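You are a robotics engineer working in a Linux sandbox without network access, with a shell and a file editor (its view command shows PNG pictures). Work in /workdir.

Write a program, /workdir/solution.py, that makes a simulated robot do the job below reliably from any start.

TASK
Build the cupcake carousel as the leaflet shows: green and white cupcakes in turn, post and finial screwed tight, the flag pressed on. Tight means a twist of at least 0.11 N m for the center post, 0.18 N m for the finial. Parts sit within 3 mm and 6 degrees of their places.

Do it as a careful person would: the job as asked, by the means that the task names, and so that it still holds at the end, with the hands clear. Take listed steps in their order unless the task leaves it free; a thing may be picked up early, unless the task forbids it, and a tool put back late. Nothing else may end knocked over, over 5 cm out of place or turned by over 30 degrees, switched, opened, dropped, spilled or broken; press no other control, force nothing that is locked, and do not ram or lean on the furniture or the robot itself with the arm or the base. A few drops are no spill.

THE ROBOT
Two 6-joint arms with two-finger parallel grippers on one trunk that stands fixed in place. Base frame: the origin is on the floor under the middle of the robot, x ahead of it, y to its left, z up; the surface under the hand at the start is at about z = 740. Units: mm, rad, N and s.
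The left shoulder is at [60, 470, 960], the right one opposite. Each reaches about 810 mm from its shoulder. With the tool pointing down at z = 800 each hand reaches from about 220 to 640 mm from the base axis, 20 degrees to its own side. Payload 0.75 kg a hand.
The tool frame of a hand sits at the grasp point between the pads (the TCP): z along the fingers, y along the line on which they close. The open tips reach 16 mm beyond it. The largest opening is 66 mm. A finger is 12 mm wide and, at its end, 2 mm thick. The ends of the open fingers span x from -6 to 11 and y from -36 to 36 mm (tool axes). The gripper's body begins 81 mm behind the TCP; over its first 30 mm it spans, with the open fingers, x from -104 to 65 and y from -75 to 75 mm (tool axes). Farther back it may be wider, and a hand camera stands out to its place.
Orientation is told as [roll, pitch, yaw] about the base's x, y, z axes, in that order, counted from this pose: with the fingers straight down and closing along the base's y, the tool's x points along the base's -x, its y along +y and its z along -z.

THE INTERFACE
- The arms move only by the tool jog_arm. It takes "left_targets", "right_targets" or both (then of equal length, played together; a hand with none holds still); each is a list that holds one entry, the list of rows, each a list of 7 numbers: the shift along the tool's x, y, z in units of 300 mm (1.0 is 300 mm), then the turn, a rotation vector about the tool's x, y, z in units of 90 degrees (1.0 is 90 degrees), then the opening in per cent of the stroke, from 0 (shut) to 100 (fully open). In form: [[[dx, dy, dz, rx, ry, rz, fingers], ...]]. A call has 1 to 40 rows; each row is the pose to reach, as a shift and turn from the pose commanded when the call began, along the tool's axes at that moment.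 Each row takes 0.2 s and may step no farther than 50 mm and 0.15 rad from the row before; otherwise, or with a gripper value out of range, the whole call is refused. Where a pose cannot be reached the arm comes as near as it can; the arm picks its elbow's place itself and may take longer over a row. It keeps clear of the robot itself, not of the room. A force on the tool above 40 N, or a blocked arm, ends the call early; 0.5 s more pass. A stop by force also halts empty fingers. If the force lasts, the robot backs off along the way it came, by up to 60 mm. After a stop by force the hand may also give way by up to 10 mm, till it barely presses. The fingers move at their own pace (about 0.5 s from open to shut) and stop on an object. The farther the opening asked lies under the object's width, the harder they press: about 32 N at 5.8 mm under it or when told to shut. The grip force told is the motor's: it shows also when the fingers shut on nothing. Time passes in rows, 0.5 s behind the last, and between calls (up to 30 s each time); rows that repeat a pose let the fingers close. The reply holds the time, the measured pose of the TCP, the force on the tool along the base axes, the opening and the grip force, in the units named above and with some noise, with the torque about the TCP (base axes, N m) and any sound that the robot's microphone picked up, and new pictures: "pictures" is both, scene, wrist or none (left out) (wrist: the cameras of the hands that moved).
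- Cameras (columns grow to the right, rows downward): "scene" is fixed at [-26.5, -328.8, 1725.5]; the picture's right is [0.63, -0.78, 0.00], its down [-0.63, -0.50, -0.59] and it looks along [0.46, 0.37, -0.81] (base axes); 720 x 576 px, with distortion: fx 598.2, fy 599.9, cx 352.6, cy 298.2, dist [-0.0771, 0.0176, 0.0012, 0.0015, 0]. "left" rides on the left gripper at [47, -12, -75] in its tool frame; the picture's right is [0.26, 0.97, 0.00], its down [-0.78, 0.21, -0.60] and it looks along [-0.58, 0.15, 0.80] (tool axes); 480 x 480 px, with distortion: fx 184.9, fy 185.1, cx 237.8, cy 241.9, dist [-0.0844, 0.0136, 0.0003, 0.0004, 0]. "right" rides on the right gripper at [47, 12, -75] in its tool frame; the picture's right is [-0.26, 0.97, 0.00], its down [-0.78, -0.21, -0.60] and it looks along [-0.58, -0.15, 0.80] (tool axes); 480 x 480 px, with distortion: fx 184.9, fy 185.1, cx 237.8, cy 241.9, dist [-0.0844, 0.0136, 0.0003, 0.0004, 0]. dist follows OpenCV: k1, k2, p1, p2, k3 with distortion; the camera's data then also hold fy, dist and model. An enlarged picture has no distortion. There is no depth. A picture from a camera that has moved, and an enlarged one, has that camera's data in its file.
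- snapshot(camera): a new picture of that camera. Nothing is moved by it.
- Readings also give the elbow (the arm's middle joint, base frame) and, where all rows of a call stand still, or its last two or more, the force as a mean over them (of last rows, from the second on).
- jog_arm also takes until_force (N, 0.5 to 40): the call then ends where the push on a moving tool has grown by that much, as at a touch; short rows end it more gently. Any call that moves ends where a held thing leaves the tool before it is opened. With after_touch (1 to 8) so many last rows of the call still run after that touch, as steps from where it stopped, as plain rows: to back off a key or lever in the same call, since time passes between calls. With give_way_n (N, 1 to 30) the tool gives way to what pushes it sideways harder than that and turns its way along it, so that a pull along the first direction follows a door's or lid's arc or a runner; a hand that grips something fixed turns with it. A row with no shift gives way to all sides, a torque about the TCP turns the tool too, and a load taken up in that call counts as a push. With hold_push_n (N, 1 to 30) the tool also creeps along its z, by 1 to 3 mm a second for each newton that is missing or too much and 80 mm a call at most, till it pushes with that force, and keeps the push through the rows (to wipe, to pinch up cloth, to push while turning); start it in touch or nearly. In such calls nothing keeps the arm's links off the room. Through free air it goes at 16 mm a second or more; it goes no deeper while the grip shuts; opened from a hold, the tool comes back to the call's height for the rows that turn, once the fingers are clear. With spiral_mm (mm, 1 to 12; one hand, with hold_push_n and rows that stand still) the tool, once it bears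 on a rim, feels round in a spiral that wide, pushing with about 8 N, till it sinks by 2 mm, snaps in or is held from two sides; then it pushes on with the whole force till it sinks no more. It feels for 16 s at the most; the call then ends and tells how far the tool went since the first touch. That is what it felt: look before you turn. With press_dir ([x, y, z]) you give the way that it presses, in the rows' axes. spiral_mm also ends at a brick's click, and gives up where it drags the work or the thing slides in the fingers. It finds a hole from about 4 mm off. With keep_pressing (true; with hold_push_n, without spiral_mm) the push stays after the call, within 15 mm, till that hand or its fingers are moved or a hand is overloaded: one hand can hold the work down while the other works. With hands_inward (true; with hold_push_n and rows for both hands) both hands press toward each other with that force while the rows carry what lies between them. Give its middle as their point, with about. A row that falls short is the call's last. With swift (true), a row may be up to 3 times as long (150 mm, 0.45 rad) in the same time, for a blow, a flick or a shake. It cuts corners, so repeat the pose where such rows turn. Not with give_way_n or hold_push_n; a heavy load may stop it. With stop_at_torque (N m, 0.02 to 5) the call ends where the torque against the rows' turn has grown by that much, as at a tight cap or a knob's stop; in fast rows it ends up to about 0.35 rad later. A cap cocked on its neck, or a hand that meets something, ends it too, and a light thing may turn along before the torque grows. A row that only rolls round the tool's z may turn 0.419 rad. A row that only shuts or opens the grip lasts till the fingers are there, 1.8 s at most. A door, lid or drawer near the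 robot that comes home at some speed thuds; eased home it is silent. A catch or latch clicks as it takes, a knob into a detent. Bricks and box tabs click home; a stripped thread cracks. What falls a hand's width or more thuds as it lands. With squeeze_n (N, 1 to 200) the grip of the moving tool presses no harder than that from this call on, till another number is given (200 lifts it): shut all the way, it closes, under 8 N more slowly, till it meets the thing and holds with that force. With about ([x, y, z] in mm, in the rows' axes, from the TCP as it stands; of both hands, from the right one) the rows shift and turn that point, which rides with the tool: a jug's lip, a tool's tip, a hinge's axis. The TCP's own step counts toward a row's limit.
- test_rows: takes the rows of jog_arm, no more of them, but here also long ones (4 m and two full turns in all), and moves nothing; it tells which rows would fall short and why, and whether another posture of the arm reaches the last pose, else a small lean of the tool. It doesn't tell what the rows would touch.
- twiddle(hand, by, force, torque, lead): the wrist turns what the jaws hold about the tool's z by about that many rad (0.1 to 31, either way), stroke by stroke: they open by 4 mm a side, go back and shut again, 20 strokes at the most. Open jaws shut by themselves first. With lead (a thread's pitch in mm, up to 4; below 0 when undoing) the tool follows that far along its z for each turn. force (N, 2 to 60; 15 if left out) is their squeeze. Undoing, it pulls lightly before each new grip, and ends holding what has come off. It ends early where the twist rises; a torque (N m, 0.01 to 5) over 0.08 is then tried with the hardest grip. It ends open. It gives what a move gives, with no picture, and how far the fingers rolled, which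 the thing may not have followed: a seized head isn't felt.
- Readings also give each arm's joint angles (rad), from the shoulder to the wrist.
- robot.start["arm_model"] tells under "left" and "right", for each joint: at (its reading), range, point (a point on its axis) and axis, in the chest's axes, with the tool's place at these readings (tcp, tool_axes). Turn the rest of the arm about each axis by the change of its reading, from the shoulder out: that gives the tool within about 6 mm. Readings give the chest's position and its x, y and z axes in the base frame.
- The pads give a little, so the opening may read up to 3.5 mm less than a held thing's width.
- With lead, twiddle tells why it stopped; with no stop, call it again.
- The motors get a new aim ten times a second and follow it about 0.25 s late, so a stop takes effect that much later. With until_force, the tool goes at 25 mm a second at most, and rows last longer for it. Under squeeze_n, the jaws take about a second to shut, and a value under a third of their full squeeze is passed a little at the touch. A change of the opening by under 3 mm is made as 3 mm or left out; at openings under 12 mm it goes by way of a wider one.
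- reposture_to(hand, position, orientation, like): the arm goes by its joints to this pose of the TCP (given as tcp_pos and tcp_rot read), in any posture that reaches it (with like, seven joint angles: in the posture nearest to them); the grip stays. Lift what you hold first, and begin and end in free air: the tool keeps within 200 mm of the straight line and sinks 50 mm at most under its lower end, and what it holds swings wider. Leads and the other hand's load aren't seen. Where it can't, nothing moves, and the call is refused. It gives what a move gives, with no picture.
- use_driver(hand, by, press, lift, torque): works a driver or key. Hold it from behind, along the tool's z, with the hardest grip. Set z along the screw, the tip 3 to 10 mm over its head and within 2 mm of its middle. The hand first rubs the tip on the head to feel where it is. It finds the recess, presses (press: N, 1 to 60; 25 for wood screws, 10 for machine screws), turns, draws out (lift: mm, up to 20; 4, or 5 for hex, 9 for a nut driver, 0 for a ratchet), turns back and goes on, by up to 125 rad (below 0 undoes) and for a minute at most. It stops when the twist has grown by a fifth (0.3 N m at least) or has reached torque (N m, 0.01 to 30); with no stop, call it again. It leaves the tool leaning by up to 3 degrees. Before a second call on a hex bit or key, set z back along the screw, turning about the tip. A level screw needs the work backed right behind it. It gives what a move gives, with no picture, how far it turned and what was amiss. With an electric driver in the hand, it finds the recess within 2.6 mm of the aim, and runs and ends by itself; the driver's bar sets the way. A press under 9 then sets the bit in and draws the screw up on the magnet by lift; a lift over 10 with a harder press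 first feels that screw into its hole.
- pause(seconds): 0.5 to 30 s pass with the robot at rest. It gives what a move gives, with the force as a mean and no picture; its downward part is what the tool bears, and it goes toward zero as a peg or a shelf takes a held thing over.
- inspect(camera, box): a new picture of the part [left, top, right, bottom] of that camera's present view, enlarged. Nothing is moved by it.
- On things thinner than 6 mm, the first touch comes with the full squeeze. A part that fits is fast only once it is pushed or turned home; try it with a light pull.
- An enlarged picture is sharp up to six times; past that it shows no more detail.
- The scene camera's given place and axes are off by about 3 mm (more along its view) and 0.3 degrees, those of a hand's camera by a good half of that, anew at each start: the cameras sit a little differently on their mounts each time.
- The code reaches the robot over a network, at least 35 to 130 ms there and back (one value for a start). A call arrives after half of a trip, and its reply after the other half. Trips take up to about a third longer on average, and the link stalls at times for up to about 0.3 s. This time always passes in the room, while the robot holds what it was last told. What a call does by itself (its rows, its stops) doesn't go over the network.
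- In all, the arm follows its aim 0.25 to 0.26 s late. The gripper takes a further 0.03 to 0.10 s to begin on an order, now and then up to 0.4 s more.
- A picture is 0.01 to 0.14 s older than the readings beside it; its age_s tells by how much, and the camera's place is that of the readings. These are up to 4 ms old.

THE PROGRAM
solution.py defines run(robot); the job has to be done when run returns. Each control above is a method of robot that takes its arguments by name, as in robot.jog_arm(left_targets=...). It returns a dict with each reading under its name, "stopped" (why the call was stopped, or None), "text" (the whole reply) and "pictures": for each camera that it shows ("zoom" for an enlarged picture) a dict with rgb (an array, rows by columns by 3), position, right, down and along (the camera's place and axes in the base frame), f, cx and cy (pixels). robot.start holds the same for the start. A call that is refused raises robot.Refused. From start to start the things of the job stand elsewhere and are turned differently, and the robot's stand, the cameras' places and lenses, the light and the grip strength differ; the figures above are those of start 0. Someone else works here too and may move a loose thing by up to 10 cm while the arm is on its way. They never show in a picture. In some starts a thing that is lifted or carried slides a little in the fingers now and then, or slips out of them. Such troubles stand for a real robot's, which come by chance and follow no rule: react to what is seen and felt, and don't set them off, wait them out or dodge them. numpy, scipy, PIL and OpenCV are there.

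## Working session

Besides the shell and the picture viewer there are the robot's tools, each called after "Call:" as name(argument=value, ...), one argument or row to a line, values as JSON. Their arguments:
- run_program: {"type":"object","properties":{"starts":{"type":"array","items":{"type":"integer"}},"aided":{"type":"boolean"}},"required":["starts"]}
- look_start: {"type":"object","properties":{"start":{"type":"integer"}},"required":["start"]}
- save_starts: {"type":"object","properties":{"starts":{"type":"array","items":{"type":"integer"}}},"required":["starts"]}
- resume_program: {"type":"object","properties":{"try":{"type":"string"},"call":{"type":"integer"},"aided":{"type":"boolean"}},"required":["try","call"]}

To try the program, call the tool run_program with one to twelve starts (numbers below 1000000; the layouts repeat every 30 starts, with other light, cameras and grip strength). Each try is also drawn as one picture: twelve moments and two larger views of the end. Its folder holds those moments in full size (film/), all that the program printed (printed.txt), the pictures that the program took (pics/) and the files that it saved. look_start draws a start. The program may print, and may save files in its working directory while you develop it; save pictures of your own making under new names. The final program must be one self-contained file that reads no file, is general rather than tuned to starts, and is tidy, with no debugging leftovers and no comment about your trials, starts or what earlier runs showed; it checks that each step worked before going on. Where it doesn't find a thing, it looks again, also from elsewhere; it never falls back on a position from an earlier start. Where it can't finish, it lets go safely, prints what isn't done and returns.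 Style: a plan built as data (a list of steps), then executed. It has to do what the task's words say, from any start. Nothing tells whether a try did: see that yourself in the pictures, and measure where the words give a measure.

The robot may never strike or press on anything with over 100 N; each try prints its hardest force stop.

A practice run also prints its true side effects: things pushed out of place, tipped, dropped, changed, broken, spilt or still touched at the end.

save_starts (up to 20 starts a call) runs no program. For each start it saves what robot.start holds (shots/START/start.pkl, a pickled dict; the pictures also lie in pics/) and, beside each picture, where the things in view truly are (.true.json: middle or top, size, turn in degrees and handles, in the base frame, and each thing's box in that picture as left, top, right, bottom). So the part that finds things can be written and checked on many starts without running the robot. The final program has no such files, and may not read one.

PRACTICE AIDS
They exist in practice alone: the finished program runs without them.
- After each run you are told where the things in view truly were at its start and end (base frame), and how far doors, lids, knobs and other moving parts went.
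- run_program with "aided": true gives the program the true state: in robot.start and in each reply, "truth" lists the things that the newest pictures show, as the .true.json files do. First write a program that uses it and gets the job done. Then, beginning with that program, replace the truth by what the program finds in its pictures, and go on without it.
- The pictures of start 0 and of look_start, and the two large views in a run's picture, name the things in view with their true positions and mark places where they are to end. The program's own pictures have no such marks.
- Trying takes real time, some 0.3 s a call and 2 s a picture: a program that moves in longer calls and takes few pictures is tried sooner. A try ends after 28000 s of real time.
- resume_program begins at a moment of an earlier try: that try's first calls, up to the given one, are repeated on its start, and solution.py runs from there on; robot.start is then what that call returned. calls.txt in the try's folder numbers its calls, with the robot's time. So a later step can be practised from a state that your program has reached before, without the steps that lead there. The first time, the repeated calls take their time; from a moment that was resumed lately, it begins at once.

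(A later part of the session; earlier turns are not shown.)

```bash
cd /workdir; cat dev/h_eyes.py
```

```text
# ---------------------------------------------------------------- looking

TABLE_AREA = ((200, -650), (850, 760))
BASE_AREA = ((300, -250), (720, 350))
WALL_FROM_BASE = 780.0
WOOD_COLOUR = np.array([1.37, 1.0, 0.745])
SEEN = 0.3  # the least agreement of an outline with the picture


def disc(middle, radius):
    return middle + radius * level(np.arange(12) * 30 * DEG)


def padded(points, margin):
    return (points[:, None] + margin * STAR).reshape(-1, 3)


def acquire(view, part, reach):
    """Turns a view so that a part's outline falls on the part, if it is within so many rad."""
    outline = Outline(view, part.kind.shape, inverse(view.pose) @ part.pose)
    if len(outline.points) < 50:
        return 0.0
    right, down = outline.best_slide(reach * view.focal[0]) / view.focal
    middle = carry(inverse(view.pose), part.pose[:3, 3])
    view.change[3:] += change_of(frame(rotation=swing(unit(middle / middle[2] + [right, down, 0]), unit(middle))))[3:]
    return agreement(fit([view], [part], [view.freedom(8, 0.06)], (10, 6, 3))[:, 0])


class Eyes:
    """Finds the parts and keeps track of them."""

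    def __init__(self, robot, room):
        self.room, self.arms = room, room.arms
        self.scene, self.base = Camera(robot, "scene"), None
        for arm in self.arms:
            outwards = -np.sign(arm.chain.shoulder[1]) * np.array([0, -20, -38, -55, -75]) * DEG
            angles = arm.solve(frame(arm.chain.shoulder + 190 * level(outwards) + 60 * Z, tool_axes(outwards, 0.0)))
            angles = angles[room.clearance(arm, angles, solids=room.solids()) > 20]
            arm.parking = max(angles, key=lambda angles: self.table_in_sight(arm, angles) - abs(angles[0]))

    def table_in_sight(self, arm, angles):
        lens = self.scene.lens
        image = lens.open.copy()
        for body in arm.bodies(angles):
            lens.mask(body, image)
        places = np.array(list(itertools.product(range(280, 700, 40), range(-480, 600, 40), [TABLE])))
        return lens.sees(lens.project(places), image) @ (0.1 + (length(places - [490, 50, TABLE]) < 180))

    def sights(self, arm, target, count, heights=(985, 1045)):
        """Joint angles, as unlike each other as may be, from which a hand's camera sees a point."""
        angles = np.array([arm.sight(target, bearing * DEG, lean * DEG, height) for height in heights
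                           for bearing in range(-45, 46, 15) for lean in (-25, -12, 0, 10, 20, 32)])
        angles = angles[(arm.chain.leeway(angles) > 0.15) & (self.room.clearance(arm, angles) > 18)]
        away = length(arm.pose_at(angles)[:, :3, 3] - target)
        angles, chosen = angles[away < away.min(initial=np.inf) + 220], []
        while len(chosen) < min(count, len(angles)):
            spread = length(angles[:, None] - np.array(chosen)).min(1) if chosen else -away[away < away.min() + 220]
            chosen.append(angles[spread.argmax()])
        return chosen

    def tour(self, arm, goals, close_up=None):
        """Views from each of these joint angles; the arm ends parked."""
        views = []
        while goals:
            goal = goals.pop(int(np.argmin(arm.chain.travel(arm.angles, np.array(goals)))))
            with contextlib.suppress(Trouble):
                self.room.go(arm, goal)
                views.append(arm.camera.shoot(self.arms))
                if close_up is not None and views[-1].sharpness(close_up.mean(0)):
                    views.append(arm.camera.shoot(self.arms, close_up))
        self.room.go(arm, arm.parking)
        return views

    def scene_views(self):
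        corners = np.array(list(itertools.product((230, 700), (-220, 220), (TABLE, TABLE + 110))))
        return [self.scene.shoot(self.arms, corners + y * Y) for y in (-280, 60, 400)]

    def side_sights(self, arm, count):
        return self.sights(arm, np.array([460, 100 + 0.72 * arm.chain.shoulder[1], TABLE]), count)

    def find_base(self):
        """Looks for the base with the scene camera, then with each hand."""
        middle = np.array([490, 50, TABLE])
        for arm in (None, *self.arms):
            views = self.tour(arm, self.sights(arm, middle, 2)) if arm else [self.scene.shoot(self.arms, disc(middle, 330))]
            for view in views:
                for score, base in find([view], BASE, 1, [], BASE_AREA):
                    if score > SEEN:
                        return base
        raise Trouble("the base is nowhere to be seen")

    def calibrate(self):
        """Finds the base, and from many views of it the errors of the arms and cameras. Returns the views."""
        self.room.fixtures = np.array([(450, 0, TABLE, *Z, 700, 205)], float)
        for arm in self.arms:
            self.room.go(arm, arm.parking)
        base = self.base = self.find_base()
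        middle = base.pose[:3, 3]
        self.room.wall = max(middle[1] + WALL_FROM_BASE, self.room.wall)
        views = [*self.scene_views(), self.scene.shoot(self.arms, disc(middle, 130))]
        for arm in self.arms:
            views += self.tour(arm, self.sights(arm, middle, 6) + self.side_sights(arm, 3), disc(middle, 165))
        unknowns, good = [base.freedom(20, spin=0.1), (self.scene.errors, [3, 3, 5, 0.005, 0.005, 0.005])], []
        for camera in (self.scene, *(arm.camera for arm in self.arms)):
            own = [view for view in views if view.camera is camera]
            scores = np.array([acquire(view, base, 0.17 if camera.arm else 0.03) for view in own])
            fitting = [view for view, score in zip(own, scores) if score > max(0.6 * scores.max(), SEEN)]
            if camera.arm and len(fitting) < 4:
                raise Trouble(f"the {camera.name} camera does not make out the base")
            for view in set(own) - set(fitting):
                view.change[:] = 0
            self.take_tint(camera, fitting, own)
            good += fitting
        for arm in self.arms:
            unknowns += [(arm.errors, [0.02] * 5 + [0.05, 3, 3, 2, 0.004, 0.004, 0.004]),
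                         (arm.camera.errors, [1.8, 1.8, 2.5, 0.003, 0.003, 0.003])]
        fit(good, [base], unknowns + [view.freedom(0.3, 0.001) for view in good], (6, 4, 2))
        far = heading(middle - self.arms[0].chain.shoulder) - heading(base.pose[:3, 0])
        base.ride_on(None, base.pose @ spun(far - wrap(far, BASE.period)))
        base.done, self.room.parts = True, [base]
        self.room.fixtures = np.zeros((0, 8))
        return [view for view in views if view.distortion.any() or view.camera is self.scene]

    def take_tint(self, camera, fitting, views):
        """Takes a camera's colour cast from the table around the base."""
        points = np.vstack([disc(self.base.pose[:3, 3] - 20 * Z, radius) for radius in (130, 142, 154)])
        colours = np.vstack([WOOD_COLOUR * 100] + [view.sample(view.rgb, pixels)[view.sees(pixels)] + 1
                                                   for view in fitting for pixels in [view.project(points)]])
        camera.tint = np.median(colours / colours[:, 1:2], 0) / WOOD_COLOUR
        for view in views:
            view.maps.clear()

    def take_stock(self, views):
        """Finds all loose parts anew. Returns whether none is missing."""
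        room, complete = self.room, True
        room.parts = [part for part in room.parts if part.done or part.parent]
        for kind, count in STOCK.items():
            count -= sum(part.kind is kind for part in room.parts)
            found = []
            for lying in (False, True)[:1 + bool(kind.lying)]:
                if sum(score > 1.5 * SEEN for score, _ in found) < count:
                    found += find(views, kind, count, room.parts, TABLE_AREA, lying)
            for score, part in sorted(found, key=lambda pair: -pair[0]):
                if count and score > 0.8 * SEEN and part.gap_to(room.parts) > -5:
                    room.parts.append(part)
                    count -= 1
            complete &= count == 0
            for view in views:
                view.maps.clear()
        self.note_fixtures()
        return complete

    def note_fixtures(self):
        """Infers the rack, the board, the leaflet and the free table from the parts."""
        room, middle = self.room, self.base.pose[:3, 3] * [1, 1, 0]
        loose = [part for part in room.parts if not part.done and part.parent is None]
        standing = [part for part in loose if slant(part.pose) < 0.3]
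        fixtures = [(*part.pose[:2, 3], 750, *Z, 25, 10) for part in standing if part.kind is POLE]
        board = np.array([part.pose[:2, 3] for part in standing if part.kind in (POST, FLAG)])
        if len(board) and length(board[0] - board[-1]) < 170:
            fixtures += [(*place, 745, *Z, 23, 5) for place in np.linspace(board[0], board[-1], 6)]
        if not len(room.free_spots):
            places = np.array([part.pose[:3, 3] for part in [self.base, *loose]])[:, :2]
            leaflet = middle + [(290, y, TABLE + 110) for y in range(-150, 301, 50)]
            fixtures += [(*place, *Z, 55, 130) for place in leaflet if length(places - place[:2]).min() > 95]
            border = cv2.convexHull(np.float32(np.vstack([places, disc(middle, 165)[:, :2]])))
            room.free_spots = np.array([(x, y, TABLE) for x in range(200, 700, 20) for y in range(-500, 600, 20)
                                        if cv2.pointPolygonTest(border, (x, y), False) > 0])
        room.fixtures = np.unique(np.vstack([room.fixtures, *fixtures]).round(), axis=0)

    def follow_base(self, views):
        """Finds the base again if it has been moved."""
        base = self.base
        unknowns = [base.freedom(4, spin=0.04)] + [view.freedom(1.5, 0.004) for view in views]
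        if agreement(fit(views, [base], unknowns, (8, 4, 2), self.room.parts)[:, 0]) < SEEN:
            for score, found in find(views, BASE, 1, [], BASE_AREA):
                if score > SEEN:
                    spin = heading(found.pose[:3, 0]) - heading(base.pose[:3, 0])
                    base.ride_on(None, found.pose @ spun(wrap(spin, BASE.period) - spin))
        base.keep_change()

    def survey(self, views=()):
        """Finds all loose parts, looking from more places while any is missing."""
        views = list(views)
        for count in (2, 5):
            if views and self.take_stock(views):
                return
            for arm in self.arms:
                if not arm.load:
                    goals = self.side_sights(arm, count)[-3:] + self.sights(arm, self.base.pose[:3, 3], count)[-2:]
                    views += self.tour(arm, goals)
            views = views[-14:] + self.scene_views()
            self.follow_base(views)
        self.take_stock(views)

    def forget(self, part):
        self.room.parts.remove(part)
        raise Lost(f"the {part.kind.name} is not where it was")

    def look_closely(self, part):
        """Finds out just how a part rests."""
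        arm = min(self.arms, key=lambda arm: length(arm.chain.shoulder - part.middle))
        for goal in self.sights(arm, part.middle, 3, (900, 985)):
            self.room.go(arm, goal)
            if self.check_part(arm, part, True) > 1.8 * SEEN:
                return
        if self.check_part(arm, part) < SEEN:
            self.forget(part)

    def check_part(self, arm, part, unsure=False):
        """Corrects a resting part's pose by what a hand's camera sees of it; if unsure, it may rest in any way."""
        views = [arm.camera.shoot(self.arms, padded(part.hull(), 14))]
        start, kind = part.pose, part.kind
        outline = Outline(views[0], kind.shape, inverse(views[0].pose) @ start)
        guesses = [start]
        if len(outline.points):
            right, down = outline.best_slide(11 * np.median(outline.scale)) / np.median(outline.scale)
            shift, sight = views[0].pose[:3, :3] @ [right, down, 0], unit(part.middle - views[0].pose[:3, 3])
            guesses.append(frame(shift - sight * shift[2] / min(sight[2], -0.4)) @ start)
        if unsure:
            views.append(self.scene.shoot(self.arms, padded(part.hull(), 14)))
            rests = np.vstack([resting_poses(kind, True), resting_poses(kind, False)])
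            places = [carry(guess, kind.shape.middle) * [1, 1, 0] + rise * Z for guess in guesses for rise in (0, 10)]
            guesses += [frame(place) @ rest for place in places for rest in rests]
        loose = [view.freedom(2, 0.001) for view in views[1:]]
        return self.best_of(part, guesses, lambda: fit(views, [part], [part.freedom(6, 2, 0.01), *loose], (5, 2.5, 1.2),
                                                       self.room.parts), 0.75)

    @staticmethod
    def best_of(placed, guesses, fitting, enough):
        """Fits from each guess of a pose till one is good enough, and keeps the best. Returns its agreement."""
        start, results = placed.pose, []
        for guess in guesses:
            placed.ride_on(placed.parent, guess)
            score = agreement(fitting()[:, 0])
            results.append((score - 0.06 * bool(results), score, placed.pose))
            if score > enough:
                break
        _, score, pose = max(results, key=lambda result: result[0])
        placed.ride_on(placed.parent, pose if score > SEEN else start)
        return score

    def fit_grip(self, arm, views):
        """Finds how a part sits in the fingers; it may have slid or swung in them."""
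        part, start = arm.load, arm.grip.pose
        slides = [0 * Z] + [far * way for far in (7, 16) for way in (-Z, start[:3, 2])] + [7 * Z]
        guesses = [frame(slide) @ start @ nudge([0, 0, 0, 0, swung * DEG, 0])
                   for swung in (0, 10, -10, 22, -22, 40, -40) for slide in slides[:6 if abs(swung) < 20 else 2]]
        unknowns = [(arm.grip.change, [3, 1, 3, 0.015, 0.05, 0.02]), part.freedom(0, spin=0.05)]
        return self.best_of(arm.grip, guesses, lambda: fit(views, [part], unknowns, (5, 2.5, 1.2), self.room.parts), 0.55)

    def check_grip(self, arm):
        return self.fit_grip(arm, [arm.camera.shoot(self.arms, padded(arm.load.hull(), 10))])

    def post_watcher(self, arm, angles, target):
        """Sends the other hand to where it sees a point from the side while this arm works at these angles."""
        room, watcher = self.room, self.room.other(arm)
        options = np.array([watcher.angles] + [
            watcher.sight(target, bearing * DEG, lean * DEG, target[2] + rise) for bearing in range(-45, 46, 15)
            for lean, rise in ((0, 150), (15, 110), (15, 170), (30, 70), (30, 120), (42, 50), (42, 85))])
        solids = np.vstack([room.solids([arm.load]), room.bulk(arm, angles, 45), room.bulk(arm, arm.angles, 25)])
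        able = (watcher.chain.leeway(options) > 0.1) & (room.clearance(watcher, options, solids=solids) > 20)
        eyes = watcher.camera.pose_at(options)
        sight, own = target - eyes[:, :3, 3], target - arm.camera.pose_at(angles[0])[:3, 3]
        marks = target + 10 * Z + np.array([0 * X, 14 * X, -14 * X, 14 * Y, -14 * Y, 25 * Z])
        rays = marks[:, None] + np.linspace(0.08, 0.8, 25)[:, None] * (eyes[:, None, None, :3, 3] - marks[:, None])
        hidden = (distances(rays, np.vstack([room.solids([arm.load]), room.bulk(arm, angles[0])])).min((-1, -2)) < 0).mean(1)
        worth = np.abs(np.sin(heading(sight) - heading(own))) - 2 * hidden - length(sight) / 700 + 0.6 * unit(sight)[:, 2]
        worth += 0.2 * (np.arange(len(options)) == 0) - 9 * ((unit(sight) * eyes[:, :3, 2]).sum(1) < np.cos(17 * DEG))
        best = np.where(able, worth, -np.inf).argmax()
        if best:
            room.go(watcher, options[best])

    def check_seat(self, arm, part, seat):
        """Measures a part, held or not, against the carousel with all cameras. Returns the agreement of each."""
        hull, middle = part.hull(), seat.pose[:3, 3]
        around = np.vstack([disc(middle, 50), disc(middle + seat.depth * Z, 20), padded(hull, 8)])
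        low = around[around[:, 2] < max(hull[:, 2].min(), middle[2] + seat.depth) + 70]
        views = [arm.camera.shoot(self.arms, low)]
        views += [camera.shoot(self.arms, around) for camera in (self.room.other(arm).camera, self.scene)]
        guides = [other for other in self.room.parts if other.done and other.kind in (POST, CANOPY, FINIAL) and other is not part]
        unknowns = [(arm.trim, [1.5, 1.5, 1.5, 0.005, 0.005, 0.005]), self.base.freedom(2, spin=0.02),
                    views[1].freedom(1.5, 0.005), views[2].freedom(0.7, 0.0005)]
        unknowns += [guide.freedom(0.3, 0.5, 0.002, 0.005) for guide in guides]
        unknowns.append((arm.grip.change, [2.5, 0.7, 2.5, 0.012, 0.04, 0.015]) if part is arm.load
                        else part.freedom(3, 4, 0.05, 0.05))
        for again in (True, False):
            outlines = fit(views, [part, self.base, *guides], unknowns, (5, 2.5, 1.2), self.room.parts)
            if agreement(outlines[:, 0]) > 1.6 * SEEN or not again:
                break
            if part is arm.load:
                self.fit_grip(arm, views)
            else:
                guesses = [*frame(8 * np.array([0 * Z, X, -X, Y, -Y, Z, -Z])) @ part.pose, seat.pose]
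                self.best_of(part, guesses, lambda: fit(views, [part], unknowns[-1:], (5, 2.5, 1.2), self.room.parts), 0.6)
        for placed in (self.base, arm.grip, part):
            placed.keep_change()
        return agreement(outlines[:, 0]), agreement(outlines[:, 1:].ravel())
```

```bash
cd /workdir; cat dev/i_hands.py
```

```text
# ---------------------------------------------------------------- handling

DRAW = 38.0  # how far the rack may be drawn out of the way


def offset_from(seat, part):
    """How far a part's foot is beside and over its seat."""
    offset = part.pose[:3, 3] - seat.pose[:3, 3]
    return length(offset[:2]), offset[2]


def spin_on(seat, part):
    return heading((inverse(seat.pose) @ part.pose)[:3, 0])


def sits(seat, part, slack=0.0):
    """Whether a part is in its place, or no more than some slack over it."""
    beside, over = offset_from(seat, part)
    return beside < 2.6 and -3 < over < slack + 2.2 and slant(part.pose) < 5 * DEG


class Hands:
    """Takes parts, puts them down and screws them on."""

    def __init__(self, room, eyes):
        self.room, self.eyes = room, eyes
        self.origin = None  # where the part in hand was taken from

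    def approach(self, arm, part, grip):
        """Brings the open fingers round a part, looking at it on the way."""
        room, kind = self.room, part.kind
        arm.opening = min(kind.width + 2 * kind.play, FULL_GAP)
        before = part.pose @ grip @ BACK_OFF
        rises = np.array([1, 0.6, 0.3, 0]) * np.clip(part.hull()[:, 2].max() + 30 - before[2, 3], 10, 70)
        angles = arm.solve(raised(before, rises))
        able = (arm.chain.leeway(angles) > 0.03) & (room.clearance(arm, angles, arm.opening, solids=room.solids()) > 8)
        room.go(arm, angles[np.argmax(able | (rises == 0))])
        for nearer in (True, False):
            if self.eyes.check_part(arm, part) < SEEN and not part.parent:
                self.eyes.forget(part)
            if room.ease(arm, part, part.pose, part.pose @ grip, 16, arm.opening) < -0.1:
                raise Trouble(f"the {kind.name} needs another grip")
            if nearer:
                room.go(arm, arm.solve(part.pose @ grip @ BACK_OFF), 80)
        arm.line_to(part.pose @ grip, speed=45)
        if arm.home_in(part.pose @ grip, within=1.6, tries=3) > 6:
            arm.settle_aim()
            arm.line_to(arm.pose @ BACK_OFF)
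            raise Lost(f"the hand does not get to the {kind.name}")

    @staticmethod
    def shut_on(arm, part, squeeze):
        arm.set_fingers(0, squeeze)
        if not 0.72 * part.kind.width - 2 < arm.gap < part.kind.width + 4:
            arm.set_fingers(part.kind.width + 2 * part.kind.play)
            arm.line_to(arm.pose @ BACK_OFF)
            raise Lost(f"the fingers missed the {part.kind.name}")

    def take(self, arm, part, grip):
        """Grips a part, which the fingers centre between them, and lifts it."""
        self.approach(arm, part, grip)
        self.shut_on(arm, part, part.kind.squeeze)
        self.origin = Seat(part.pose, lips=(16.0,))
        local = inverse(arm.pose) @ part.pose
        middle = local[:3, 3] - local[:3, 2] * (local[:3, 3] @ local[:3, 2])
        centred = frame(middle * [1, 0, 1], swing(local[:3, 2], local[:3, 2] * [1, 0, 1])) @ frame(-middle) @ local
        arm.grip.ride_on(arm, arm.pose)
        part.ride_on(arm.grip, arm.pose @ centred)
        arm.load = part
        arm.line_to(raised(arm.pose, 30.0), speed=35)
        self.check_hold(arm)

    def check_hold(self, arm):
        part = arm.load
        if arm.gap < part.kind.width / 2 or self.eyes.check_grip(arm) < SEEN and arm.gap < 0.72 * part.kind.width - 2:
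            arm.load = None
            self.room.parts.remove(part)
            raise Lost(f"the {part.kind.name} slipped out of the fingers")

    @staticmethod
    def aligned(arm, seat):
        """The tool pose that puts the held part on a seat with the least turn."""
        spin = spin_on(seat, arm.load)
        spin -= wrap(spin, seat.period) if seat.period else 0
        return seat.pose @ spun(spin) @ inverse(arm.load.pose) @ arm.pose

    def look_at_seat(self, arm, seat):
        held, guides = self.eyes.check_seat(arm, arm.load, seat)
        if guides < SEEN:
            raise Lost("the base is not where it was")
        if held < SEEN:
            self.check_hold(arm)

    def hover(self, arm, seat):
        """Carries the held part over a seat."""
        for _ in range(3):
            ease, tool = self.room.placing(arm, seat)
            if ease <= -0.1:
                raise Trouble(f"the {arm.load.kind.name} can't be put there as it is held")
            angles = arm.solve(raised(tool, seat.depth + 12))
            if seat.parent:
                self.eyes.post_watcher(arm, angles[None], carry(seat.pose, seat.depth * Z))
            self.room.go(arm, angles, 120)
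            self.check_hold(arm)
            if seat.parent:
                self.look_at_seat(arm, seat)
            change = change_of(inverse(tool) @ self.aligned(arm, seat))
            if length(change[:3]) < 8 and length(change[3:]) < 0.12:
                return
        raise Trouble(f"the {arm.load.kind.name} keeps moving in the fingers")

    def lower(self, arm, seat):
        """Lowers the held part past each lip of its seat; where it catches, lifts it, looks and tries again."""
        part, aside = arm.load, np.zeros(3)
        for lip in seat.lips:
            for attempt in range(7):
                tool = frame(aside) @ self.aligned(arm, seat)
                if offset_from(seat, part)[1] > lip + 1 or attempt:
                    arm.line_to(raised(tool, lip + 4), speed=40)
                    arm.home_in(raised(tool, lip + 4), (inverse(arm.pose) @ part.pose)[:3, 3], tries=3)
                goal = max(lip - 7, seat.slack - 2, 0)
                arm.line_to(raised(tool, goal), speed=14)
                if offset_from(seat, part)[1] < (lip + max(goal, seat.slack)) / 2 or not seat.parent:
                    break
                arm.line_to(raised(arm.pose, 5.0), speed=20)
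                self.look_at_seat(arm, seat)
                aside = 0.35 * attempt * level(2.4 * attempt)
            else:
                self.withdraw(arm, seat)
        if goal > seat.slack:
            arm.line_to(raised(frame(aside) @ self.aligned(arm, seat), seat.slack), speed=35)

    @staticmethod
    def withdraw(arm, seat):
        arm.line_to(raised(arm.pose, seat.depth + 10 - offset_from(seat, arm.load)[1]), speed=35)
        raise Trouble(f"the {arm.load.kind.name} does not go into its place")

    @staticmethod
    def press(arm, force):
        """Pushes down with so many N where the hand stands, and eases off again."""
        angles = arm.solve(raised(arm.pose, -1.0))
        rising = np.linspace(0, force, int(force / 5) + 2)[1:]
        arm.follow([angles] * len(rising), rising, rest=1)
        arm.follow([arm.angles], rest=1)

    def put(self, arm, seat, pushes):
        """Puts the held part on a seat, pushing harder by turns till it is home, and lets go."""
        part = arm.load
        self.hover(arm, seat)
        self.lower(arm, seat)
        for push in pushes:
            self.press(arm, push)
            self.look_at_seat(arm, seat)
            if sits(seat, part, seat.slack if push < 5 else -1.2):
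                break
        if pushes and not sits(seat, part, seat.slack + 2):
            self.withdraw(arm, seat)
        before, spin = arm.pose, spin_on(seat, part) * bool(part.kind.period)
        part.ride_on(seat.parent, part.pose if seat.parent else seat.pose @ spun(spin))
        arm.load = None
        arm.set_fingers(part.kind.width + 10)
        arm.line_to(before @ BACK_OFF, speed=45)
        if seat.parent and self.eyes.check_seat(arm, part, seat)[0] < 0.6 * SEEN:
            self.eyes.forget(part)

    def set_down(self, arm, sockets):
        """Puts the held part back, or on a rest."""
        seats = [*self.room.rests(arm.load, sockets), self.origin]
        self.put(arm, max(seats, key=lambda seat: min(self.room.placing(arm, seat)[0], 2 * EASY)), ())

    def best_stroke(self, part):
        """The arm and the grips, in clockwise order, of the best turn that can be given to a standing part."""
        grips, costs = grips_on(part.kind)
        strokes = []
        for arm in self.room.arms:
            ease, angles = self.room.ease_at(arm, part, part.pose, 0.0), arm.solve(part.pose @ grips)
            leeway = np.minimum(arm.chain.leeway(angles), 0.5)
            for row, first in np.argwhere(ease > EASY / 2):
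                columns = (first - np.arange(25)) % len(BEARINGS)
                smooth = np.abs(np.diff(angles[row, columns], axis=0)).max(1) < 0.3
                for count in range(4, 1 + np.argmin([*(smooth & (ease[row, columns[1:]] > EASY / 2)), False]), 2):
                    used = row, columns[:count + 1]
                    worth = 0.5 * np.log(count) + ease[used].min() + leeway[used].min() - 2 * costs[row, 0]
                    strokes.append((worth, arm, grips[used]))
        if not strokes:
            raise Trouble(f"no hand can turn the {part.kind.name}")
        return max(strokes, key=lambda stroke: stroke[0])[1:]

    def stroke(self, arm, part, seat, grips, squeeze):
        """Turns a part through these grips and goes back open. Returns the twists read on the way."""
        tools = raised(seat.pose @ spun(spin_on(seat, part)), offset_from(seat, part)[1]) @ grips
        way, twists = arm.solve(tools), []
        arm.home_in(tools[0], within=1.3, tries=2)
        self.shut_on(arm, part, squeeze)
        try:
            for piece in np.array_split(way[1:], 2):
                arm.follow(piece, 3.0)
                twists.append(arm.reply[arm.side + "_ft_torque"][2])
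            arm.follow([arm.angles])
        finally:
            arm.set_fingers(part.kind.width + 2 * part.kind.play)
        arm.follow(arm.paced(way[::-1], 190))
        return twists

    def screw(self, part, seat, twist):
        """Runs a part down its thread with a light grip, then turns on with the hardest till the fingers slip."""
        arm, grips = self.best_stroke(part)
        self.eyes.post_watcher(arm, arm.solve(part.pose @ grips[::4]), seat.pose[:3, 3])
        self.approach(arm, part, grips[0])
        self.eyes.check_seat(arm, part, seat)
        heights, twists = [offset_from(seat, part)[1]], []
        for _ in range(14):
            squeeze = 12 if heights[-1] > 3 else 200
            twists.append(np.mean([self.stroke(arm, part, seat, grips, squeeze) for _ in range(36 // len(grips) + 1)], 0))
            if self.eyes.check_seat(arm, part, seat)[1] < SEEN:
                raise Lost("the base is not where it was")
            heights.append(offset_from(seat, part)[1])
            if not sits(seat, part, seat.slack + 2):
                break
            stalled = [-later < 0.35 for later in np.diff(heights)]
            if heights[-1] < 2.2 and stalled[-1] and (max(twists[-1] - twists[0]) > twist or stalled[-3:] == [True] * 3):
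                break
        arm.line_to(arm.pose @ BACK_OFF)

    def draw_rack(self, part):
        """Draws the rack, by the foot of a middle pole, a little way from a part that it hems in."""
        room = self.room
        poles = [pole for pole in room.loose(POLE) if not pole.parent and not pole.lying]
        if len(poles) < 2 or part.gap_to(poles) > 120:
            return False
        places = np.array([pole.middle for pole in poles])
        way = unit(np.cross(np.linalg.svd(places - places.mean(0))[2][0], Z))
        way *= np.sign((places.mean(0) - part.middle) @ way)
        pole = poles[length(places - 0.9 * places.mean(0) - 0.1 * part.middle).argmin()]
        arm = min(room.arms, key=lambda arm: length(arm.chain.shoulder - pole.middle))
        bearing = heading(-way) - heading(pole.pose[:3, 0])
        grips = np.array([frame(height * Z, tool_axes(bearing + aside * DEG, lean * DEG)) for height in (38, 48, 60, 75)
                          for aside in (0, -12, 12) for lean in (58, 51, 65, 44)])
        ease = room.ease(arm, pole, pole.pose, pole.pose @ grips, 0.0, POLE.width + 2 * POLE.play)
        ahead = room.solids(poles)
        ahead = room.clearance(arm, arm.solve(frame(DRAW * way) @ pole.pose @ grips), solids=ahead[ahead[:, 6] != 25])
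        worth = np.minimum(ease, ahead / 10).clip(-1, 2 * EASY) - 0.004 * np.arange(len(grips))
        if worth.max() < 0:
            return False
        self.approach(arm, pole, grips[worth.argmax()])
        self.shut_on(arm, pole, 200)
        arm.line_to(frame(DRAW * way) @ arm.pose, speed=15)
        for other in poles:
            other.ride_on(None, frame(DRAW * way) @ other.pose)
        arm.follow([arm.angles])
        arm.set_fingers(POLE.width + 2 * POLE.play)
        arm.line_to(arm.pose @ BACK_OFF)
        return True
```

```bash
cd /workdir; cat dev/j_job.py dev/x7.py dev/x_hook.py dev/x_log.py dev/x_watch.py
```

```text
# ---------------------------------------------------------------- the job

@dataclass(frozen=True, eq=False)
class Step:
    kind: Kind
    on: Kind  # what carries the part
    place: np.ndarray  # where its foot goes, in the axes of that
    lips: tuple  # the heights over that place at which it may catch
    pushes: tuple = (3.0,)  # N
    slack: float = 0.0  # how high it stands till it is screwed or pressed home
    twist: float = 0.0  # N m


PLAN = [
    Step(POST, BASE, 0 * Z, (10.0,), slack=5.5, twist=0.11),
    Step(DRUM, BASE, 0 * Z, (183.0, 153.0)),
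    *(Step((GREEN_CUPCAKE, WHITE_CUPCAKE)[ring % 2], BASE, RINGS[ring], (8.0,), ()) for ring in (0, 5, 1, 4, 2, 3)),
    *(Step(POLE, BASE, SOCKETS[socket] + 2 * Z, (16.0,)) for socket in (0, 1, 5, 2, 4, 3)),
    Step(CANOPY, BASE, 106 * Z, (30.0, 16.0)),
    Step(FINIAL, POST, 175 * Z, (8.5,), slack=5.0, twist=0.18),
    Step(FLAG, FINIAL, 27 * Z, (10.0,), (12.0, 20.0, 27.0, 32.0), slack=5.0),
]


class Builder:
    """Carries out the steps of the plan and mends what goes wrong."""

    def __init__(self, robot):
        self.room = Room([Arm(robot, side) for side in ("left", "right")])
        self.eyes = Eyes(robot, self.room)
        self.hands = Hands(self.room, self.eyes)
        self.built, self.stale, self.rack_drawn = {}, False, False

    def prepare(self):
        for arm in self.room.arms:
            arm.settle_aim()
        self.eyes.survey(self.eyes.calibrate())

    @property
    def holder(self):
        return next((arm for arm in self.room.arms if arm.load), None)

    def seat_of(self, step):
        parent = next(part for part in self.room.parts if part.done and part.kind is step.on)
        return Seat(frame(step.place), parent, step.lips, step.kind.period * (step.kind is CANOPY), step.slack)

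    def sockets_besides(self, step):
        return [self.seat_of(other) for other in PLAN if other.kind is POLE and other is not step]

    def part_at(self, seat, kind):
        return next((part for part in self.room.loose(kind)
                     if part.parent is seat.parent and offset_from(seat, part)[0] < 20), None)

    def bring(self, step, seat):
        """Gets a part onto a seat, by way of rests where it has to be gripped anew."""
        for _ in range(4):
            arm, stop = self.holder, seat
            if not arm:
                misplaced = self.part_at(seat, step.kind)
                parts = [misplaced] if misplaced else self.room.loose(step.kind)
                if not parts:
                    raise Lost(f"no {step.kind.name} is in sight")
                for part in parts:
                    if not part.parent and (part.lying or part.kind is FINIAL):
                        self.eyes.look_closely(part)
                arm, part, grip, stop = self.room.choose(parts, seat, self.sockets_besides(step))
                self.hands.take(arm, part, grip)
            part = arm.load
            self.hands.put(arm, stop, step.pushes if stop is seat else ())
            if stop is seat:
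                return part
        raise Trouble(f"the {step.kind.name} does not get to its place")

    def attempt(self, step):
        seat = self.seat_of(step)
        part, slack = self.part_at(seat, step.kind), step.slack + 2 if step.twist else 0
        if not part or not sits(seat, part, slack):
            part = self.bring(step, seat)
        if step.twist and sits(seat, part, slack):
            self.hands.screw(part, seat, step.twist)
        if not sits(seat, part):
            raise Trouble(f"the {step.kind.name} does not sit right")
        part.done, self.built[step] = True, part

    def mend(self, step, troubles):
        """Gets ready for another attempt."""
        self.room.whim = min(0.12 * len(troubles), 0.6)
        if self.holder:
            self.hands.check_hold(self.holder)
        if isinstance(troubles[-1], Hemmed):
            self.stale = True
            if not self.rack_drawn and step.kind is not POLE and self.hands.draw_rack(self.room.loose(step.kind)[0]):
                self.rack_drawn = True
            else:
                self.room.daring = min(self.room.daring + 2, 6)
        if self.stale:
            self.eyes.survey()
            self.stale = False
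        elif self.holder and len(troubles) % 2 == 0:
            self.hands.set_down(self.holder, self.sockets_besides(step))

    def carry_out(self, step):
        troubles, self.room.whim, self.room.daring = [], 0.0, 0.0
        while len(troubles) < 10:
            try:
                if troubles:
                    self.mend(step, troubles)
                return self.attempt(step)
            except Trouble as trouble:
                print(f"Trying again: {trouble}.")
                troubles.append(trouble)
                self.stale |= isinstance(trouble, Lost)
        raise troubles[-1]

    def stand_clear(self):
        """Puts down what a hand still holds and parks the arms."""
        with contextlib.suppress(Trouble):
            if self.holder:
                self.hands.set_down(self.holder, self.sockets_besides(None))
        for arm in self.room.arms:
            with contextlib.suppress(Trouble):
                self.room.go(arm, arm.parking)


def run(robot):
    builder = Builder(robot)
    try:
        builder.prepare()
        for step in PLAN:
            builder.carry_out(step)
    except (Trouble, robot.Refused) as trouble:
        print(f"Giving up: {trouble}.")
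    builder.stand_clear()
    left = [step.kind.name for step in PLAN if step not in builder.built]
    print(f"Not done: {', '.join(left)}." if left else "The carousel is built.")

_run=run
_print=print
def print(*a,**k): _print(*a,**k) if k else note("PRINT",*a)
_binit=Builder.__init__
def _init(s,robot): _binit(s,robot); globals()['ARMS']=s.room.arms; globals()['B']=s
Builder.__init__=_init
def run(robot):
    watchdog(WATCH); robot=Rec(robot)
    try: _run(robot)
    except BaseException: note(_tb.format_exc()); _print('crash')
    _print('steps done',len(B.built),'t',robot.t); note('end')
WATCH=3600

# ---- dev only: hooks
LAST={}
def _draw(outlines,h=300):
    v=outlines[0].view; im=(v.rgb[...,::-1]*(0.7+0.3*v.open[...,None])).astype(np.uint8).copy()
    for o in outlines:
        for p,m,w,s in zip(o.pixels,o.misses,o.weight,o.noise):
            cv2.circle(im,tuple(int(x) for x in p*16),16,(0,0,255) if w<0.3 else (255,0,0) if abs(m)<2*s else (0,255,255),-1,cv2.LINE_AA,4)
    return cv2.resize(im,(im.shape[1]*480//im.shape[0],480),interpolation=cv2.INTER_AREA)
_fit=fit
def fit(views,parts,*a,**k):
    O=_fit(views,parts,*a,**k)
    if len(views)<=3:
        sc=agreement(O[:,0])
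        if sc>=LAST.get('best',-1) or len(parts)>1: LAST.update(best=sc,O=O)
    return O
def _fmt(x):
    if isinstance(x,Arm): return x.side
    if isinstance(x,Part): return x.kind.name
    if isinstance(x,Kind): return x.name
    if isinstance(x,Step): return x.kind.name+str(PLAN.index(x))
    if isinstance(x,Seat): return 'seat%s'%(x.pose[:3,3].round())
    if isinstance(x,np.ndarray) and x.shape==(4,4): return 'T%s lean%.0f'%(x[:3,3].round(1),np.arccos(-x[2,2])/DEG*np.sign(-x[2,0]))
    if isinstance(x,tuple): return '('+' '.join(_fmt(y) for y in x)+')'
    if isinstance(x,(float,np.floating)): return '%.2f'%x
    if isinstance(x,list): return '[%d]'%len(x) if not x or not isinstance(x[0],float) else str(np.round(x,2))
    if isinstance(x,np.ndarray) and x.ndim==3: return '%dx'%len(x)+_fmt(x[0])
    return str(x)
def hook(cls,name,after=None,pic=False,quiet=False,before=False):
    f=getattr(cls,name); static=isinstance(cls.__dict__[name],staticmethod)
    def g(self,*a,**k):
        if pic: LAST.clear()
        if before: note('>>',name,*[_fmt(x) for x in a])
        try: r=f(*a,**k) if static else f(self,*a,**k)
        except Trouble as e: note(name,*[_fmt(x) for x in a],'RAISES',e); raise
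        if not quiet: note(name,*[_fmt(x) for x in a],'->',_fmt(r),after(self,*a) if after else '')
        if pic and 'O' in LAST: cv2.imwrite('v%04d_%s.jpg'%(REC.n,name[6:]),np.hstack([_draw(o) for o in LAST['O']]),[cv2.IMWRITE_JPEG_QUALITY,85]); LAST.clear()
        return r
    setattr(cls,name,g)
def _rel(seat,part): 
    return 'off%s tilt%s'%((part.pose[:3,3]-seat.pose[:3,3]).round(1),(part.pose[:2,2]/DEG).round(1))
def _truth(part):
    m=carry(part.pose,part.kind.shape.middle); t=min(REC.truth or [dict(centre=[0,0,0],name='')],key=lambda t:length(m-t['centre']))
    return 'mid%s true %s%s'%(m.round(1),t['name'][-6:],(t['centre']-m).round())
def _grip(arm):
    c=change_of(inverse(arm.pose)@arm.grip.pose); return 'grip%s%s gap%.1f'%(c[:3].round(1),(c[3:]/DEG).round(1),arm.gap)
SEAT=[None]
hook(Eyes,'check_part',lambda s,a,p,u=0:_truth(p)+' slant%.0f'%(slant(p.pose)/DEG),True)
hook(Eyes,'check_grip',lambda s,a:_grip(a),True)
hook(Eyes,'check_seat',lambda s,a,p,st:_rel(st,p)+' '+_grip(a)+' trim%s base%s '%((a.trim*[1,1,1,57,57,57]).round(1),s.base.pose[:2,3].round(1))+_truth(p),True)
hook(Eyes,'take_stock',lambda s,v:[(p.kind.name[:3],*p.pose[:2,3].round().astype(int).tolist()) for p in s.room.parts])
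hook(Eyes,'calibrate',lambda s:s.base.pose[:3,3]); hook(Room,'choose'); hook(Room,'placing'); hook(Room,'go',quiet=True)
hook(Hands,'shut_on',lambda s,a,p,q:'gap %.1f force %.1f'%(a.gap,a.reply[a.side+'_finger_force'])); hook(Hands,'press',lambda s,a,f:_rel(SEAT[0],a.load))
hook(Arm,'send',quiet=True); hook(Arm,'home_in'); hook(Hands,'put',quiet=True); hook(Hands,'best_stroke'); hook(Hands,'draw_rack',before=True); hook(Eyes,'look_closely')
hook(Hands,'stroke',lambda s,a,*r:'tcp z %.1f'%a.pose[2,3]); hook(Builder,'attempt',before=True,quiet=True); hook(Builder,'mend',before=True,quiet=True); hook(Eyes,'survey',before=True)
_line=Arm.line_to
def line_to(self,*poses,**k):
    r=_line(self,*poses,**k)
    if self.load and SEAT[0] and length(self.load.pose[:2,3]-SEAT[0].pose[:2,3])<15:
        note('  line err',(self.pose[:3,3]-poses[-1][:3,3]).round(1),_rel(SEAT[0],self.load),'F',self.reply[self.side+'_wrist_force'],)
    return r
Arm.line_to=line_to
_hover=Hands.hover
def hover(self,arm,seat): SEAT[0]=seat; return _hover(self,arm,seat)
Hands.hover=hover

# ---- dev only: logging
import pickle as _pickle, time as _time, traceback as _tb, json as _json, glob as _glob
np.set_printoptions(precision=2, suppress=True, linewidth=220)
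_T0=_time.time(); _NOTE=open('note.txt','a') if __name__!='prog' else None
class Rec:
    def __init__(s, robot, log=True):
        s.robot=robot; s.start=robot.start; s.Refused=robot.Refused; s.n=0; s.t=0; s.f=open('log.pkl','wb'); s.truth=None
        s.put('start',{},robot.start); globals()['REC']=s
    def put(s,name,kw,rep):
        r=dict(rep)
        if r.get('pictures'): r['pictures']={c:{k:v for k,v in p.items() if k!='rgb'} for c,p in r['pictures'].items()}
        if r.get('truth'): s.truth=r['truth']
        s.t=r.get('time_s',s.t)
        _pickle.dump(dict(n=s.n,name=name,kw=kw,rep=r,aims=[(a.aim,a.push) for a in globals().get('ARMS',[])]),s.f); s.f.flush()
    def __getattr__(s,name):
        def call(**kw):
            s.n+=1
            try: rep=getattr(s.robot,name)(**kw)
            except s.Refused as e:
                note('REFUSED',name,e); s.put(name,kw,dict(refused=str(e))); raise
            s.put(name,kw,rep)
            odd=[l for l in rep.get('text','').split('\n') if any(w in l.lower() for w in('sound','hear','click','thud','crack','slid','stopp'))]
            if odd or rep.get('stopped'): note('TEXT',rep.get('stopped'),[l[:200] for l in odd])
            return rep
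        return call
def note(*a):
    r=globals().get('REC')
    print('[%d %.0fs r%.0f c%.0f]'%(r.n if r else 0,r.t if r else 0,_time.time()-_T0,_time.process_time()),*a,file=_NOTE,flush=True)
def which_start(robot):
    for s in range(30):
        try: j=_json.load(open(f'/workdir/shots/{s}/pics/000_scene.json'))
        except Exception: continue
        if np.allclose(j['position'],robot.start['pictures']['scene']['position'],atol=.2): return s
import os as _os, signal as _signal, threading as _threading
def watchdog(seconds):
    def ring(*_): raise KeyboardInterrupt('watchdog')
    _signal.signal(_signal.SIGALRM, ring); _signal.alarm(int(seconds))
    t=_threading.Timer(seconds+90, lambda: _os._exit(3)); t.daemon=True; t.start()
```

```bash
cd /workdir; cat dev/c_kin.py dev/e_find.py
```

```text
# ---------------------------------------------------------------- an arm's chain and bulk

UPPER_ARM, FOREARM, HAND_LENGTH = np.array([59.55, 0, 300.0]), 300.0, 199.75
FLANGE_TO_TOOL = np.array([[0, 0, 1.0], [0, 1, 0], [-1, 0, 0]])
JOINTS = [0, 1, 3, 4, 5, 6]
FULL_GAP = 66.0
EYE, GAZE = np.array([47.0, 0, -75]), np.array([-0.59, 0, 0.81])  # a hand's camera, roughly, in the tool's axes


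def box_edges(middle, sizes, rotation=np.eye(3)):
    """Small balls (x, y, z, radius) along the edges of a box."""
    ticks = [np.linspace(3 - size / 2, size / 2 - 3, int(size / 16) + 2) for size in sizes]
    points = np.array(list(itertools.product(*ticks)))
    points = points[np.isclose(np.abs(points), np.array(sizes) / 2 - 3).sum(1) > 1]
    return np.c_[points @ rotation.T + middle, np.full(len(points), 4.0)]


# Balls (x, y, z, radius) in the tool's axes. A finger's y counts from its pad; the hand is the left one.
FINGER = np.array([(side * (half - size) + 2, y, z, size) for z, half, thick, size in (
    (14.5, 6, 3, 1.5), (6, 8.5, 5, 2.5), (-6, 12.5, 10, 3), (-19, 17, 14.5, 3), (-33, 22, 19, 3), (-48, 28, 22, 4))
    for side in (-1, 1) for y in {size, thick - size}], float)
HAND = [np.vstack([box_edges((0, 0, -79.5), (40, 150, 27)), [(0, y, -80, 17) for y in (-56, -28, 0, 28, 56)]]),
        np.vstack([box_edges((-85, 0, -119), (42, 43, 26), about(1, 25 * DEG)),
                   [(-40, 0, -118, 15), (-56, 0, -122, 16), (-85, 0, -119, 17)]]),
        np.array([(0, 0, z, 36) for z in (-118, -145, -172, -200)]),
        np.vstack([box_edges((53, -14, -83), (21, 21, 20), swing(Z, unit(np.array([-0.58, 0.15, 0.8])))),
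                   [(32, -8, -87, 9)]])]
STAR = unit(np.array([way for way in itertools.product((-1.0, 0, 1), repeat=3) if any(way)]))


class Kinematics:
    """One arm's chain. Angles are waist, shoulder, elbow, forearm roll, wrist and hand roll."""

    def __init__(self, start, side):
        model = start["arm_model"][side]
        self.shoulder = np.array(model["point"][1]) + np.round(start["chest position"])
        mirror = np.sign(model["axis"][0][2])
        self.signs = np.array([mirror, 1, 1, mirror, 1, mirror])
        self.low, self.high = np.array(model["range"])[JOINTS].T

    def chain(self, angles):
        """The tool's pose, with a point on each joint's axis and that axis."""
        links = [0 * X, UPPER_ARM, 0 * X, FOREARM * X, 0 * X, HAND_LENGTH * X]
        angles = angles * self.signs - np.array([0, 0, np.pi / 2, 0, 0, 0])
        position, rotation, points, axes = self.shoulder + 0 * angles[..., :3], np.eye(3), [], []
        for joint, axis in enumerate((2, 1, 1, 0, 1, 0)):
            rotation = rotation @ about(axis, angles[..., joint])
            points.append(position)
            axes.append(rotation[..., axis] * self.signs[joint])
            position = position + rotation @ links[joint]
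        return frame(position, rotation @ FLANGE_TO_TOOL), np.stack(points, -2), np.stack(axes, -2)

    def pose(self, angles):
        return self.chain(angles)[0]

    def jacobian(self, angles):
        pose, points, axes = self.chain(angles)
        return np.c_[np.cross(axes, pose[:3, 3] - points), axes].T

    def solve(self, poses):
        """Joint angles for tool poses. Out of reach, the arm is stretched and has no leeway."""
        wrist = poses[..., :3, 3] - HAND_LENGTH * poses[..., :3, 2] - self.shoulder
        upper, span, kink = length(UPPER_ARM), length(wrist), np.arctan2(UPPER_ARM[0], UPPER_ARM[2])
        rise = np.arccos(np.clip((upper ** 2 + span ** 2 - FOREARM ** 2) / (2 * upper * span), -1, 1))
        bend = np.arccos(np.clip((span ** 2 - upper ** 2 - FOREARM ** 2) / (2 * upper * FOREARM), -1, 1))
        waist, shoulder, elbow = heading(wrist), np.arccos(wrist[..., 2] / span) - rise - kink, bend + kink
        forearm = about(2, waist) @ about(1, shoulder + elbow - np.pi / 2)
        rest = np.swapaxes(forearm, -1, -2) @ poses[..., :3, :3] @ FLANGE_TO_TOOL.T
        roll, spin = np.arctan2(rest[..., 1, 0], -rest[..., 2, 0]), np.arctan2(rest[..., 0, 1], rest[..., 0, 2])
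        return np.stack([waist, shoulder, elbow, roll, np.arccos(np.clip(rest[..., 0, 0], -1, 1)), spin], -1) * self.signs

    def leeway(self, angles):
        """How far the joints are from their ends and from a stretched elbow or wrist, in rad."""
        low = np.maximum(self.low, [-2, -1.2, 0.42, -2.0, 0.17, -3])
        high = np.minimum(self.high, [2, 1.2, 2.75, 2.0, 2.2, 3])
        return np.minimum(angles - low, high - angles).min(-1)

    def travel(self, starts, ends):
        """A measure in mm of how far the hand moves between joint angles."""
        return np.maximum(length(self.pose(starts)[..., :3, 3] - self.pose(ends)[..., :3, 3]), 200 * length(ends - starts))

    def hand(self, gap):
        """The hand's pieces as balls in the tool's axes; the camera is the last."""
        finger = FINGER + [0, gap / 2, 0, 0]
        return [piece * [1, np.sign(self.shoulder[1]), 1, 1] for piece in [finger, finger * [1, -1, 1, 1], *HAND]]

    def balls(self, angles, gap, load=np.zeros((0, 4))):
        """Middles and radii of balls that cover the forearm, the hand and what it holds."""
        poses, points, _ = self.chain(angles)
        tool = np.vstack([*self.hand(gap), load])
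        shares = np.linspace(0.17, 1, 6)[:, None]
        forearm = points[..., 4:5, :] * (1 - shares) + points[..., 2:3, :] * shares
        return np.concatenate([carry(poses, tool[:, :3]), forearm], -2), np.r_[tool[:, 3], np.full(6, 42)]


# ---------------------------------------------------------------- finding parts

class Placed:
    """A pose that rides on a parent's and that a fit may change."""

    def __init__(self, offset=np.eye(4), parent=None):
        self.offset, self.parent, self.change = offset, parent, np.zeros(6)

    @property
    def pose(self):
        local = self.offset @ nudge(self.change)
        return local if self.parent is None else self.parent.pose @ local

    def ride_on(self, parent, pose=None):
        pose = self.pose if pose is None else pose
        self.parent, self.change[:] = parent, 0
        self.offset = pose if parent is None else inverse(parent.pose) @ pose

    def keep_change(self):
        self.ride_on(self.parent)


class Part(Placed):
    def __init__(self, kind, pose):
        super().__init__(pose)
        self.kind, self.done = kind, False

    @property
    def lying(self):
        return slant(self.pose) > 45 * DEG

    @property
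    def middle(self):
        return carry(self.pose, self.kind.shape.middle)

    def freedom(self, shift, rise=0.0, tilt=0.0, spin=0.15):
        """How far its pose may be off, as an unknown of a fit."""
        lying = self.lying and self.parent is None
        up = np.arange(3) == (np.abs(self.pose[2, :2]).argmax() if lying else 2)
        turns = np.where(up, spin, tilt + 0.05 * lying) * [1, 1, bool(self.kind.period)]
        return self.change, [*np.where(up, rise + 2 * lying, shift), *turns]

    def gap_to(self, others):
        """The room between it and other parts, roughly."""
        own = balls_of(self.kind)
        return (distances(carry(self.pose, own[:, :3]), solids_of(others)) - own[:, 3:]).min(initial=1000)

    def hull(self):
        return carry(self.pose, np.vstack([(x, y, z) + radius * level(np.arange(12) * 30 * DEG)
                                           for x, y, radius, *ends in self.kind.solids for z in ends]))


@functools.lru_cache(None)
def balls_of(kind):
    """Balls (x, y, z, radius) that stand for a part: rings of them for a wide piece, a row for a slim one."""
    balls = []
    for x, y, radius, foot, top in kind.solids:
        inset = min(radius, (top - foot) / 2)
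        heights = np.linspace(foot + inset, top - inset, int((top - foot) / (radius + 8)) + 1)
        if radius < 25:
            balls += [(x, y, z, radius) for z in heights]
        else:
            count = int(radius / 4)
            rim = (radius - 9) * level(np.arange(count) * 2 * np.pi / count)
            balls += [(x + dx, y + dy, z, 9) for z in heights for dx, dy, _ in rim]
    return np.array(balls, float)


def solids_of(parts):
    """Rows of middle, axis, radius and half length of the cylinders that cover the parts."""
    return np.array([(*carry(pose, (x, y, (foot + top) / 2)), *pose[:3, 2], radius, (top - foot) / 2)
                     for part in parts for pose in [part.pose]
                     for x, y, radius, foot, top in part.kind.solids]).reshape(-1, 8)


def distances(points, solids):
    """From each point to each cylinder; below zero inside it."""
    middles, axes = solids[:, :3], solids[:, 3:6]
    along = points @ axes.T - (middles * axes).sum(1)
    square = (points ** 2).sum(-1)[..., None] - 2 * points @ middles.T + (middles ** 2).sum(1) - along ** 2
    side, end = np.sqrt(np.maximum(square, 0)) - solids[:, 6], np.abs(along) - solids[:, 7]
    return np.hypot(np.maximum(side, 0), np.maximum(end, 0)) + np.minimum(np.maximum(side, end), 0)


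def resting_poses(kind, lying):
    """The ways in which a kind may rest on the table's point (0, 0)."""
    if lying:
        height, tilt = kind.lying
        count = 12 if kind.shape.radius < 40 else 36
        sides = spun(np.array([90, -90] if kind is FLAG else [0]) * DEG)
        return (spun(np.arange(count) * 2 * np.pi / count) @ frame(Z * (TABLE + height), about(1, tilt))
                @ frame(-kind.shape.middle) @ sides[:, None]).reshape(-1, 4, 4)
    count = {0: 1, 60 * DEG: 8}.get(kind.period, 18)
    return spun(np.arange(count) * kind.period / count) @ frame(Z * kind.stand)


def likeness(views, fresh, kind, rest, places):
    """How well the colours fit a kind at each of these places, from 0 to 1; only fresh pixels count."""
    probes = [probe for probe in kind.probes if probe[3] != WOOD or slant(rest) < 0.1]
    backs = [inverse(view.pose) for view in views]
    total, alive = np.zeros(len(places)), np.arange(len(places))
    for count, (*point, material) in enumerate(probes, 1):
        votes, seen = 0.02, 0.1
        for view, back, unexplained in zip(views, backs, fresh):
            local = np.float32(carry(back, places[alive] + carry(rest, point)))
            pixels = view.pixels(local)
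            weight = view.sees(pixels, unexplained) * np.minimum(view.focal[0] / length(local), 1) ** 2
            votes, seen = votes + view.sample(view.map(material, True), pixels) * weight / 1000, seen + weight
        total[alive] += votes / seen
        alive = alive[total[alive] > 0.3 * count - 0.06 * (count - 1) ** 1.2 - 0.05]
    return total / len(probes)


def find(views, kind, count, known, area, lying=False):
    """The likeliest parts of a kind that the views show in an area, besides the known ones, with their scores."""
    step = 7 if kind.shape.radius > 100 else 5
    (x0, y0), (x1, y1) = area
    places = np.array(np.meshgrid(np.arange(x0, x1, step), np.arange(y0, y1, step), 0.0)).reshape(3, -1).T
    fresh = [view.open.copy() for view in views]
    for (view, unexplained), part in itertools.product(zip(views, fresh), known):
        view.mask(part.hull(), unexplained)
    rests = resting_poses(kind, lying)
    scores = np.array([likeness(views, fresh, kind, rest, places) for rest in rests])
    best, candidates = scores.max(0), []
    for _ in range(60):
        index = best.argmax()
        if best[index] < 0.25 or len(candidates) >= 2 * count + 5 or sum(score > 0.45 for score, _ in candidates) > count:
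            break
        ways = scores[:, index].argmax() - np.arange(0, len(rests), 2 if len(rests) < 15 else len(rests) // 2)
        parts = [Part(kind, frame(places[index]) @ rests[way]) for way in ways]
        if parts[0].gap_to(known) > -8:
            sharpest = sorted(views, key=lambda view: -view.sharpness(places[index] + TABLE * Z))[:6]
            rated = [(agreement(fit(sharpest, [part], [part.freedom(8)], (7, 3, 2), known)[:, 0]), part) for part in parts]
            match, part = max(rated, key=lambda pair: pair[0])
            candidates.append((match * np.sqrt(best[index]), part))
        best[length(places - places[index]) < max(kind.solids[0][2], 14)] = 0
    found = []
    for score, part in sorted(candidates, key=lambda pair: -pair[0]):
        if part.gap_to([*known, *(other for _, other in found)]) > -5:
            part.keep_change()
            found.append((score, part))
    return found[:count]
```

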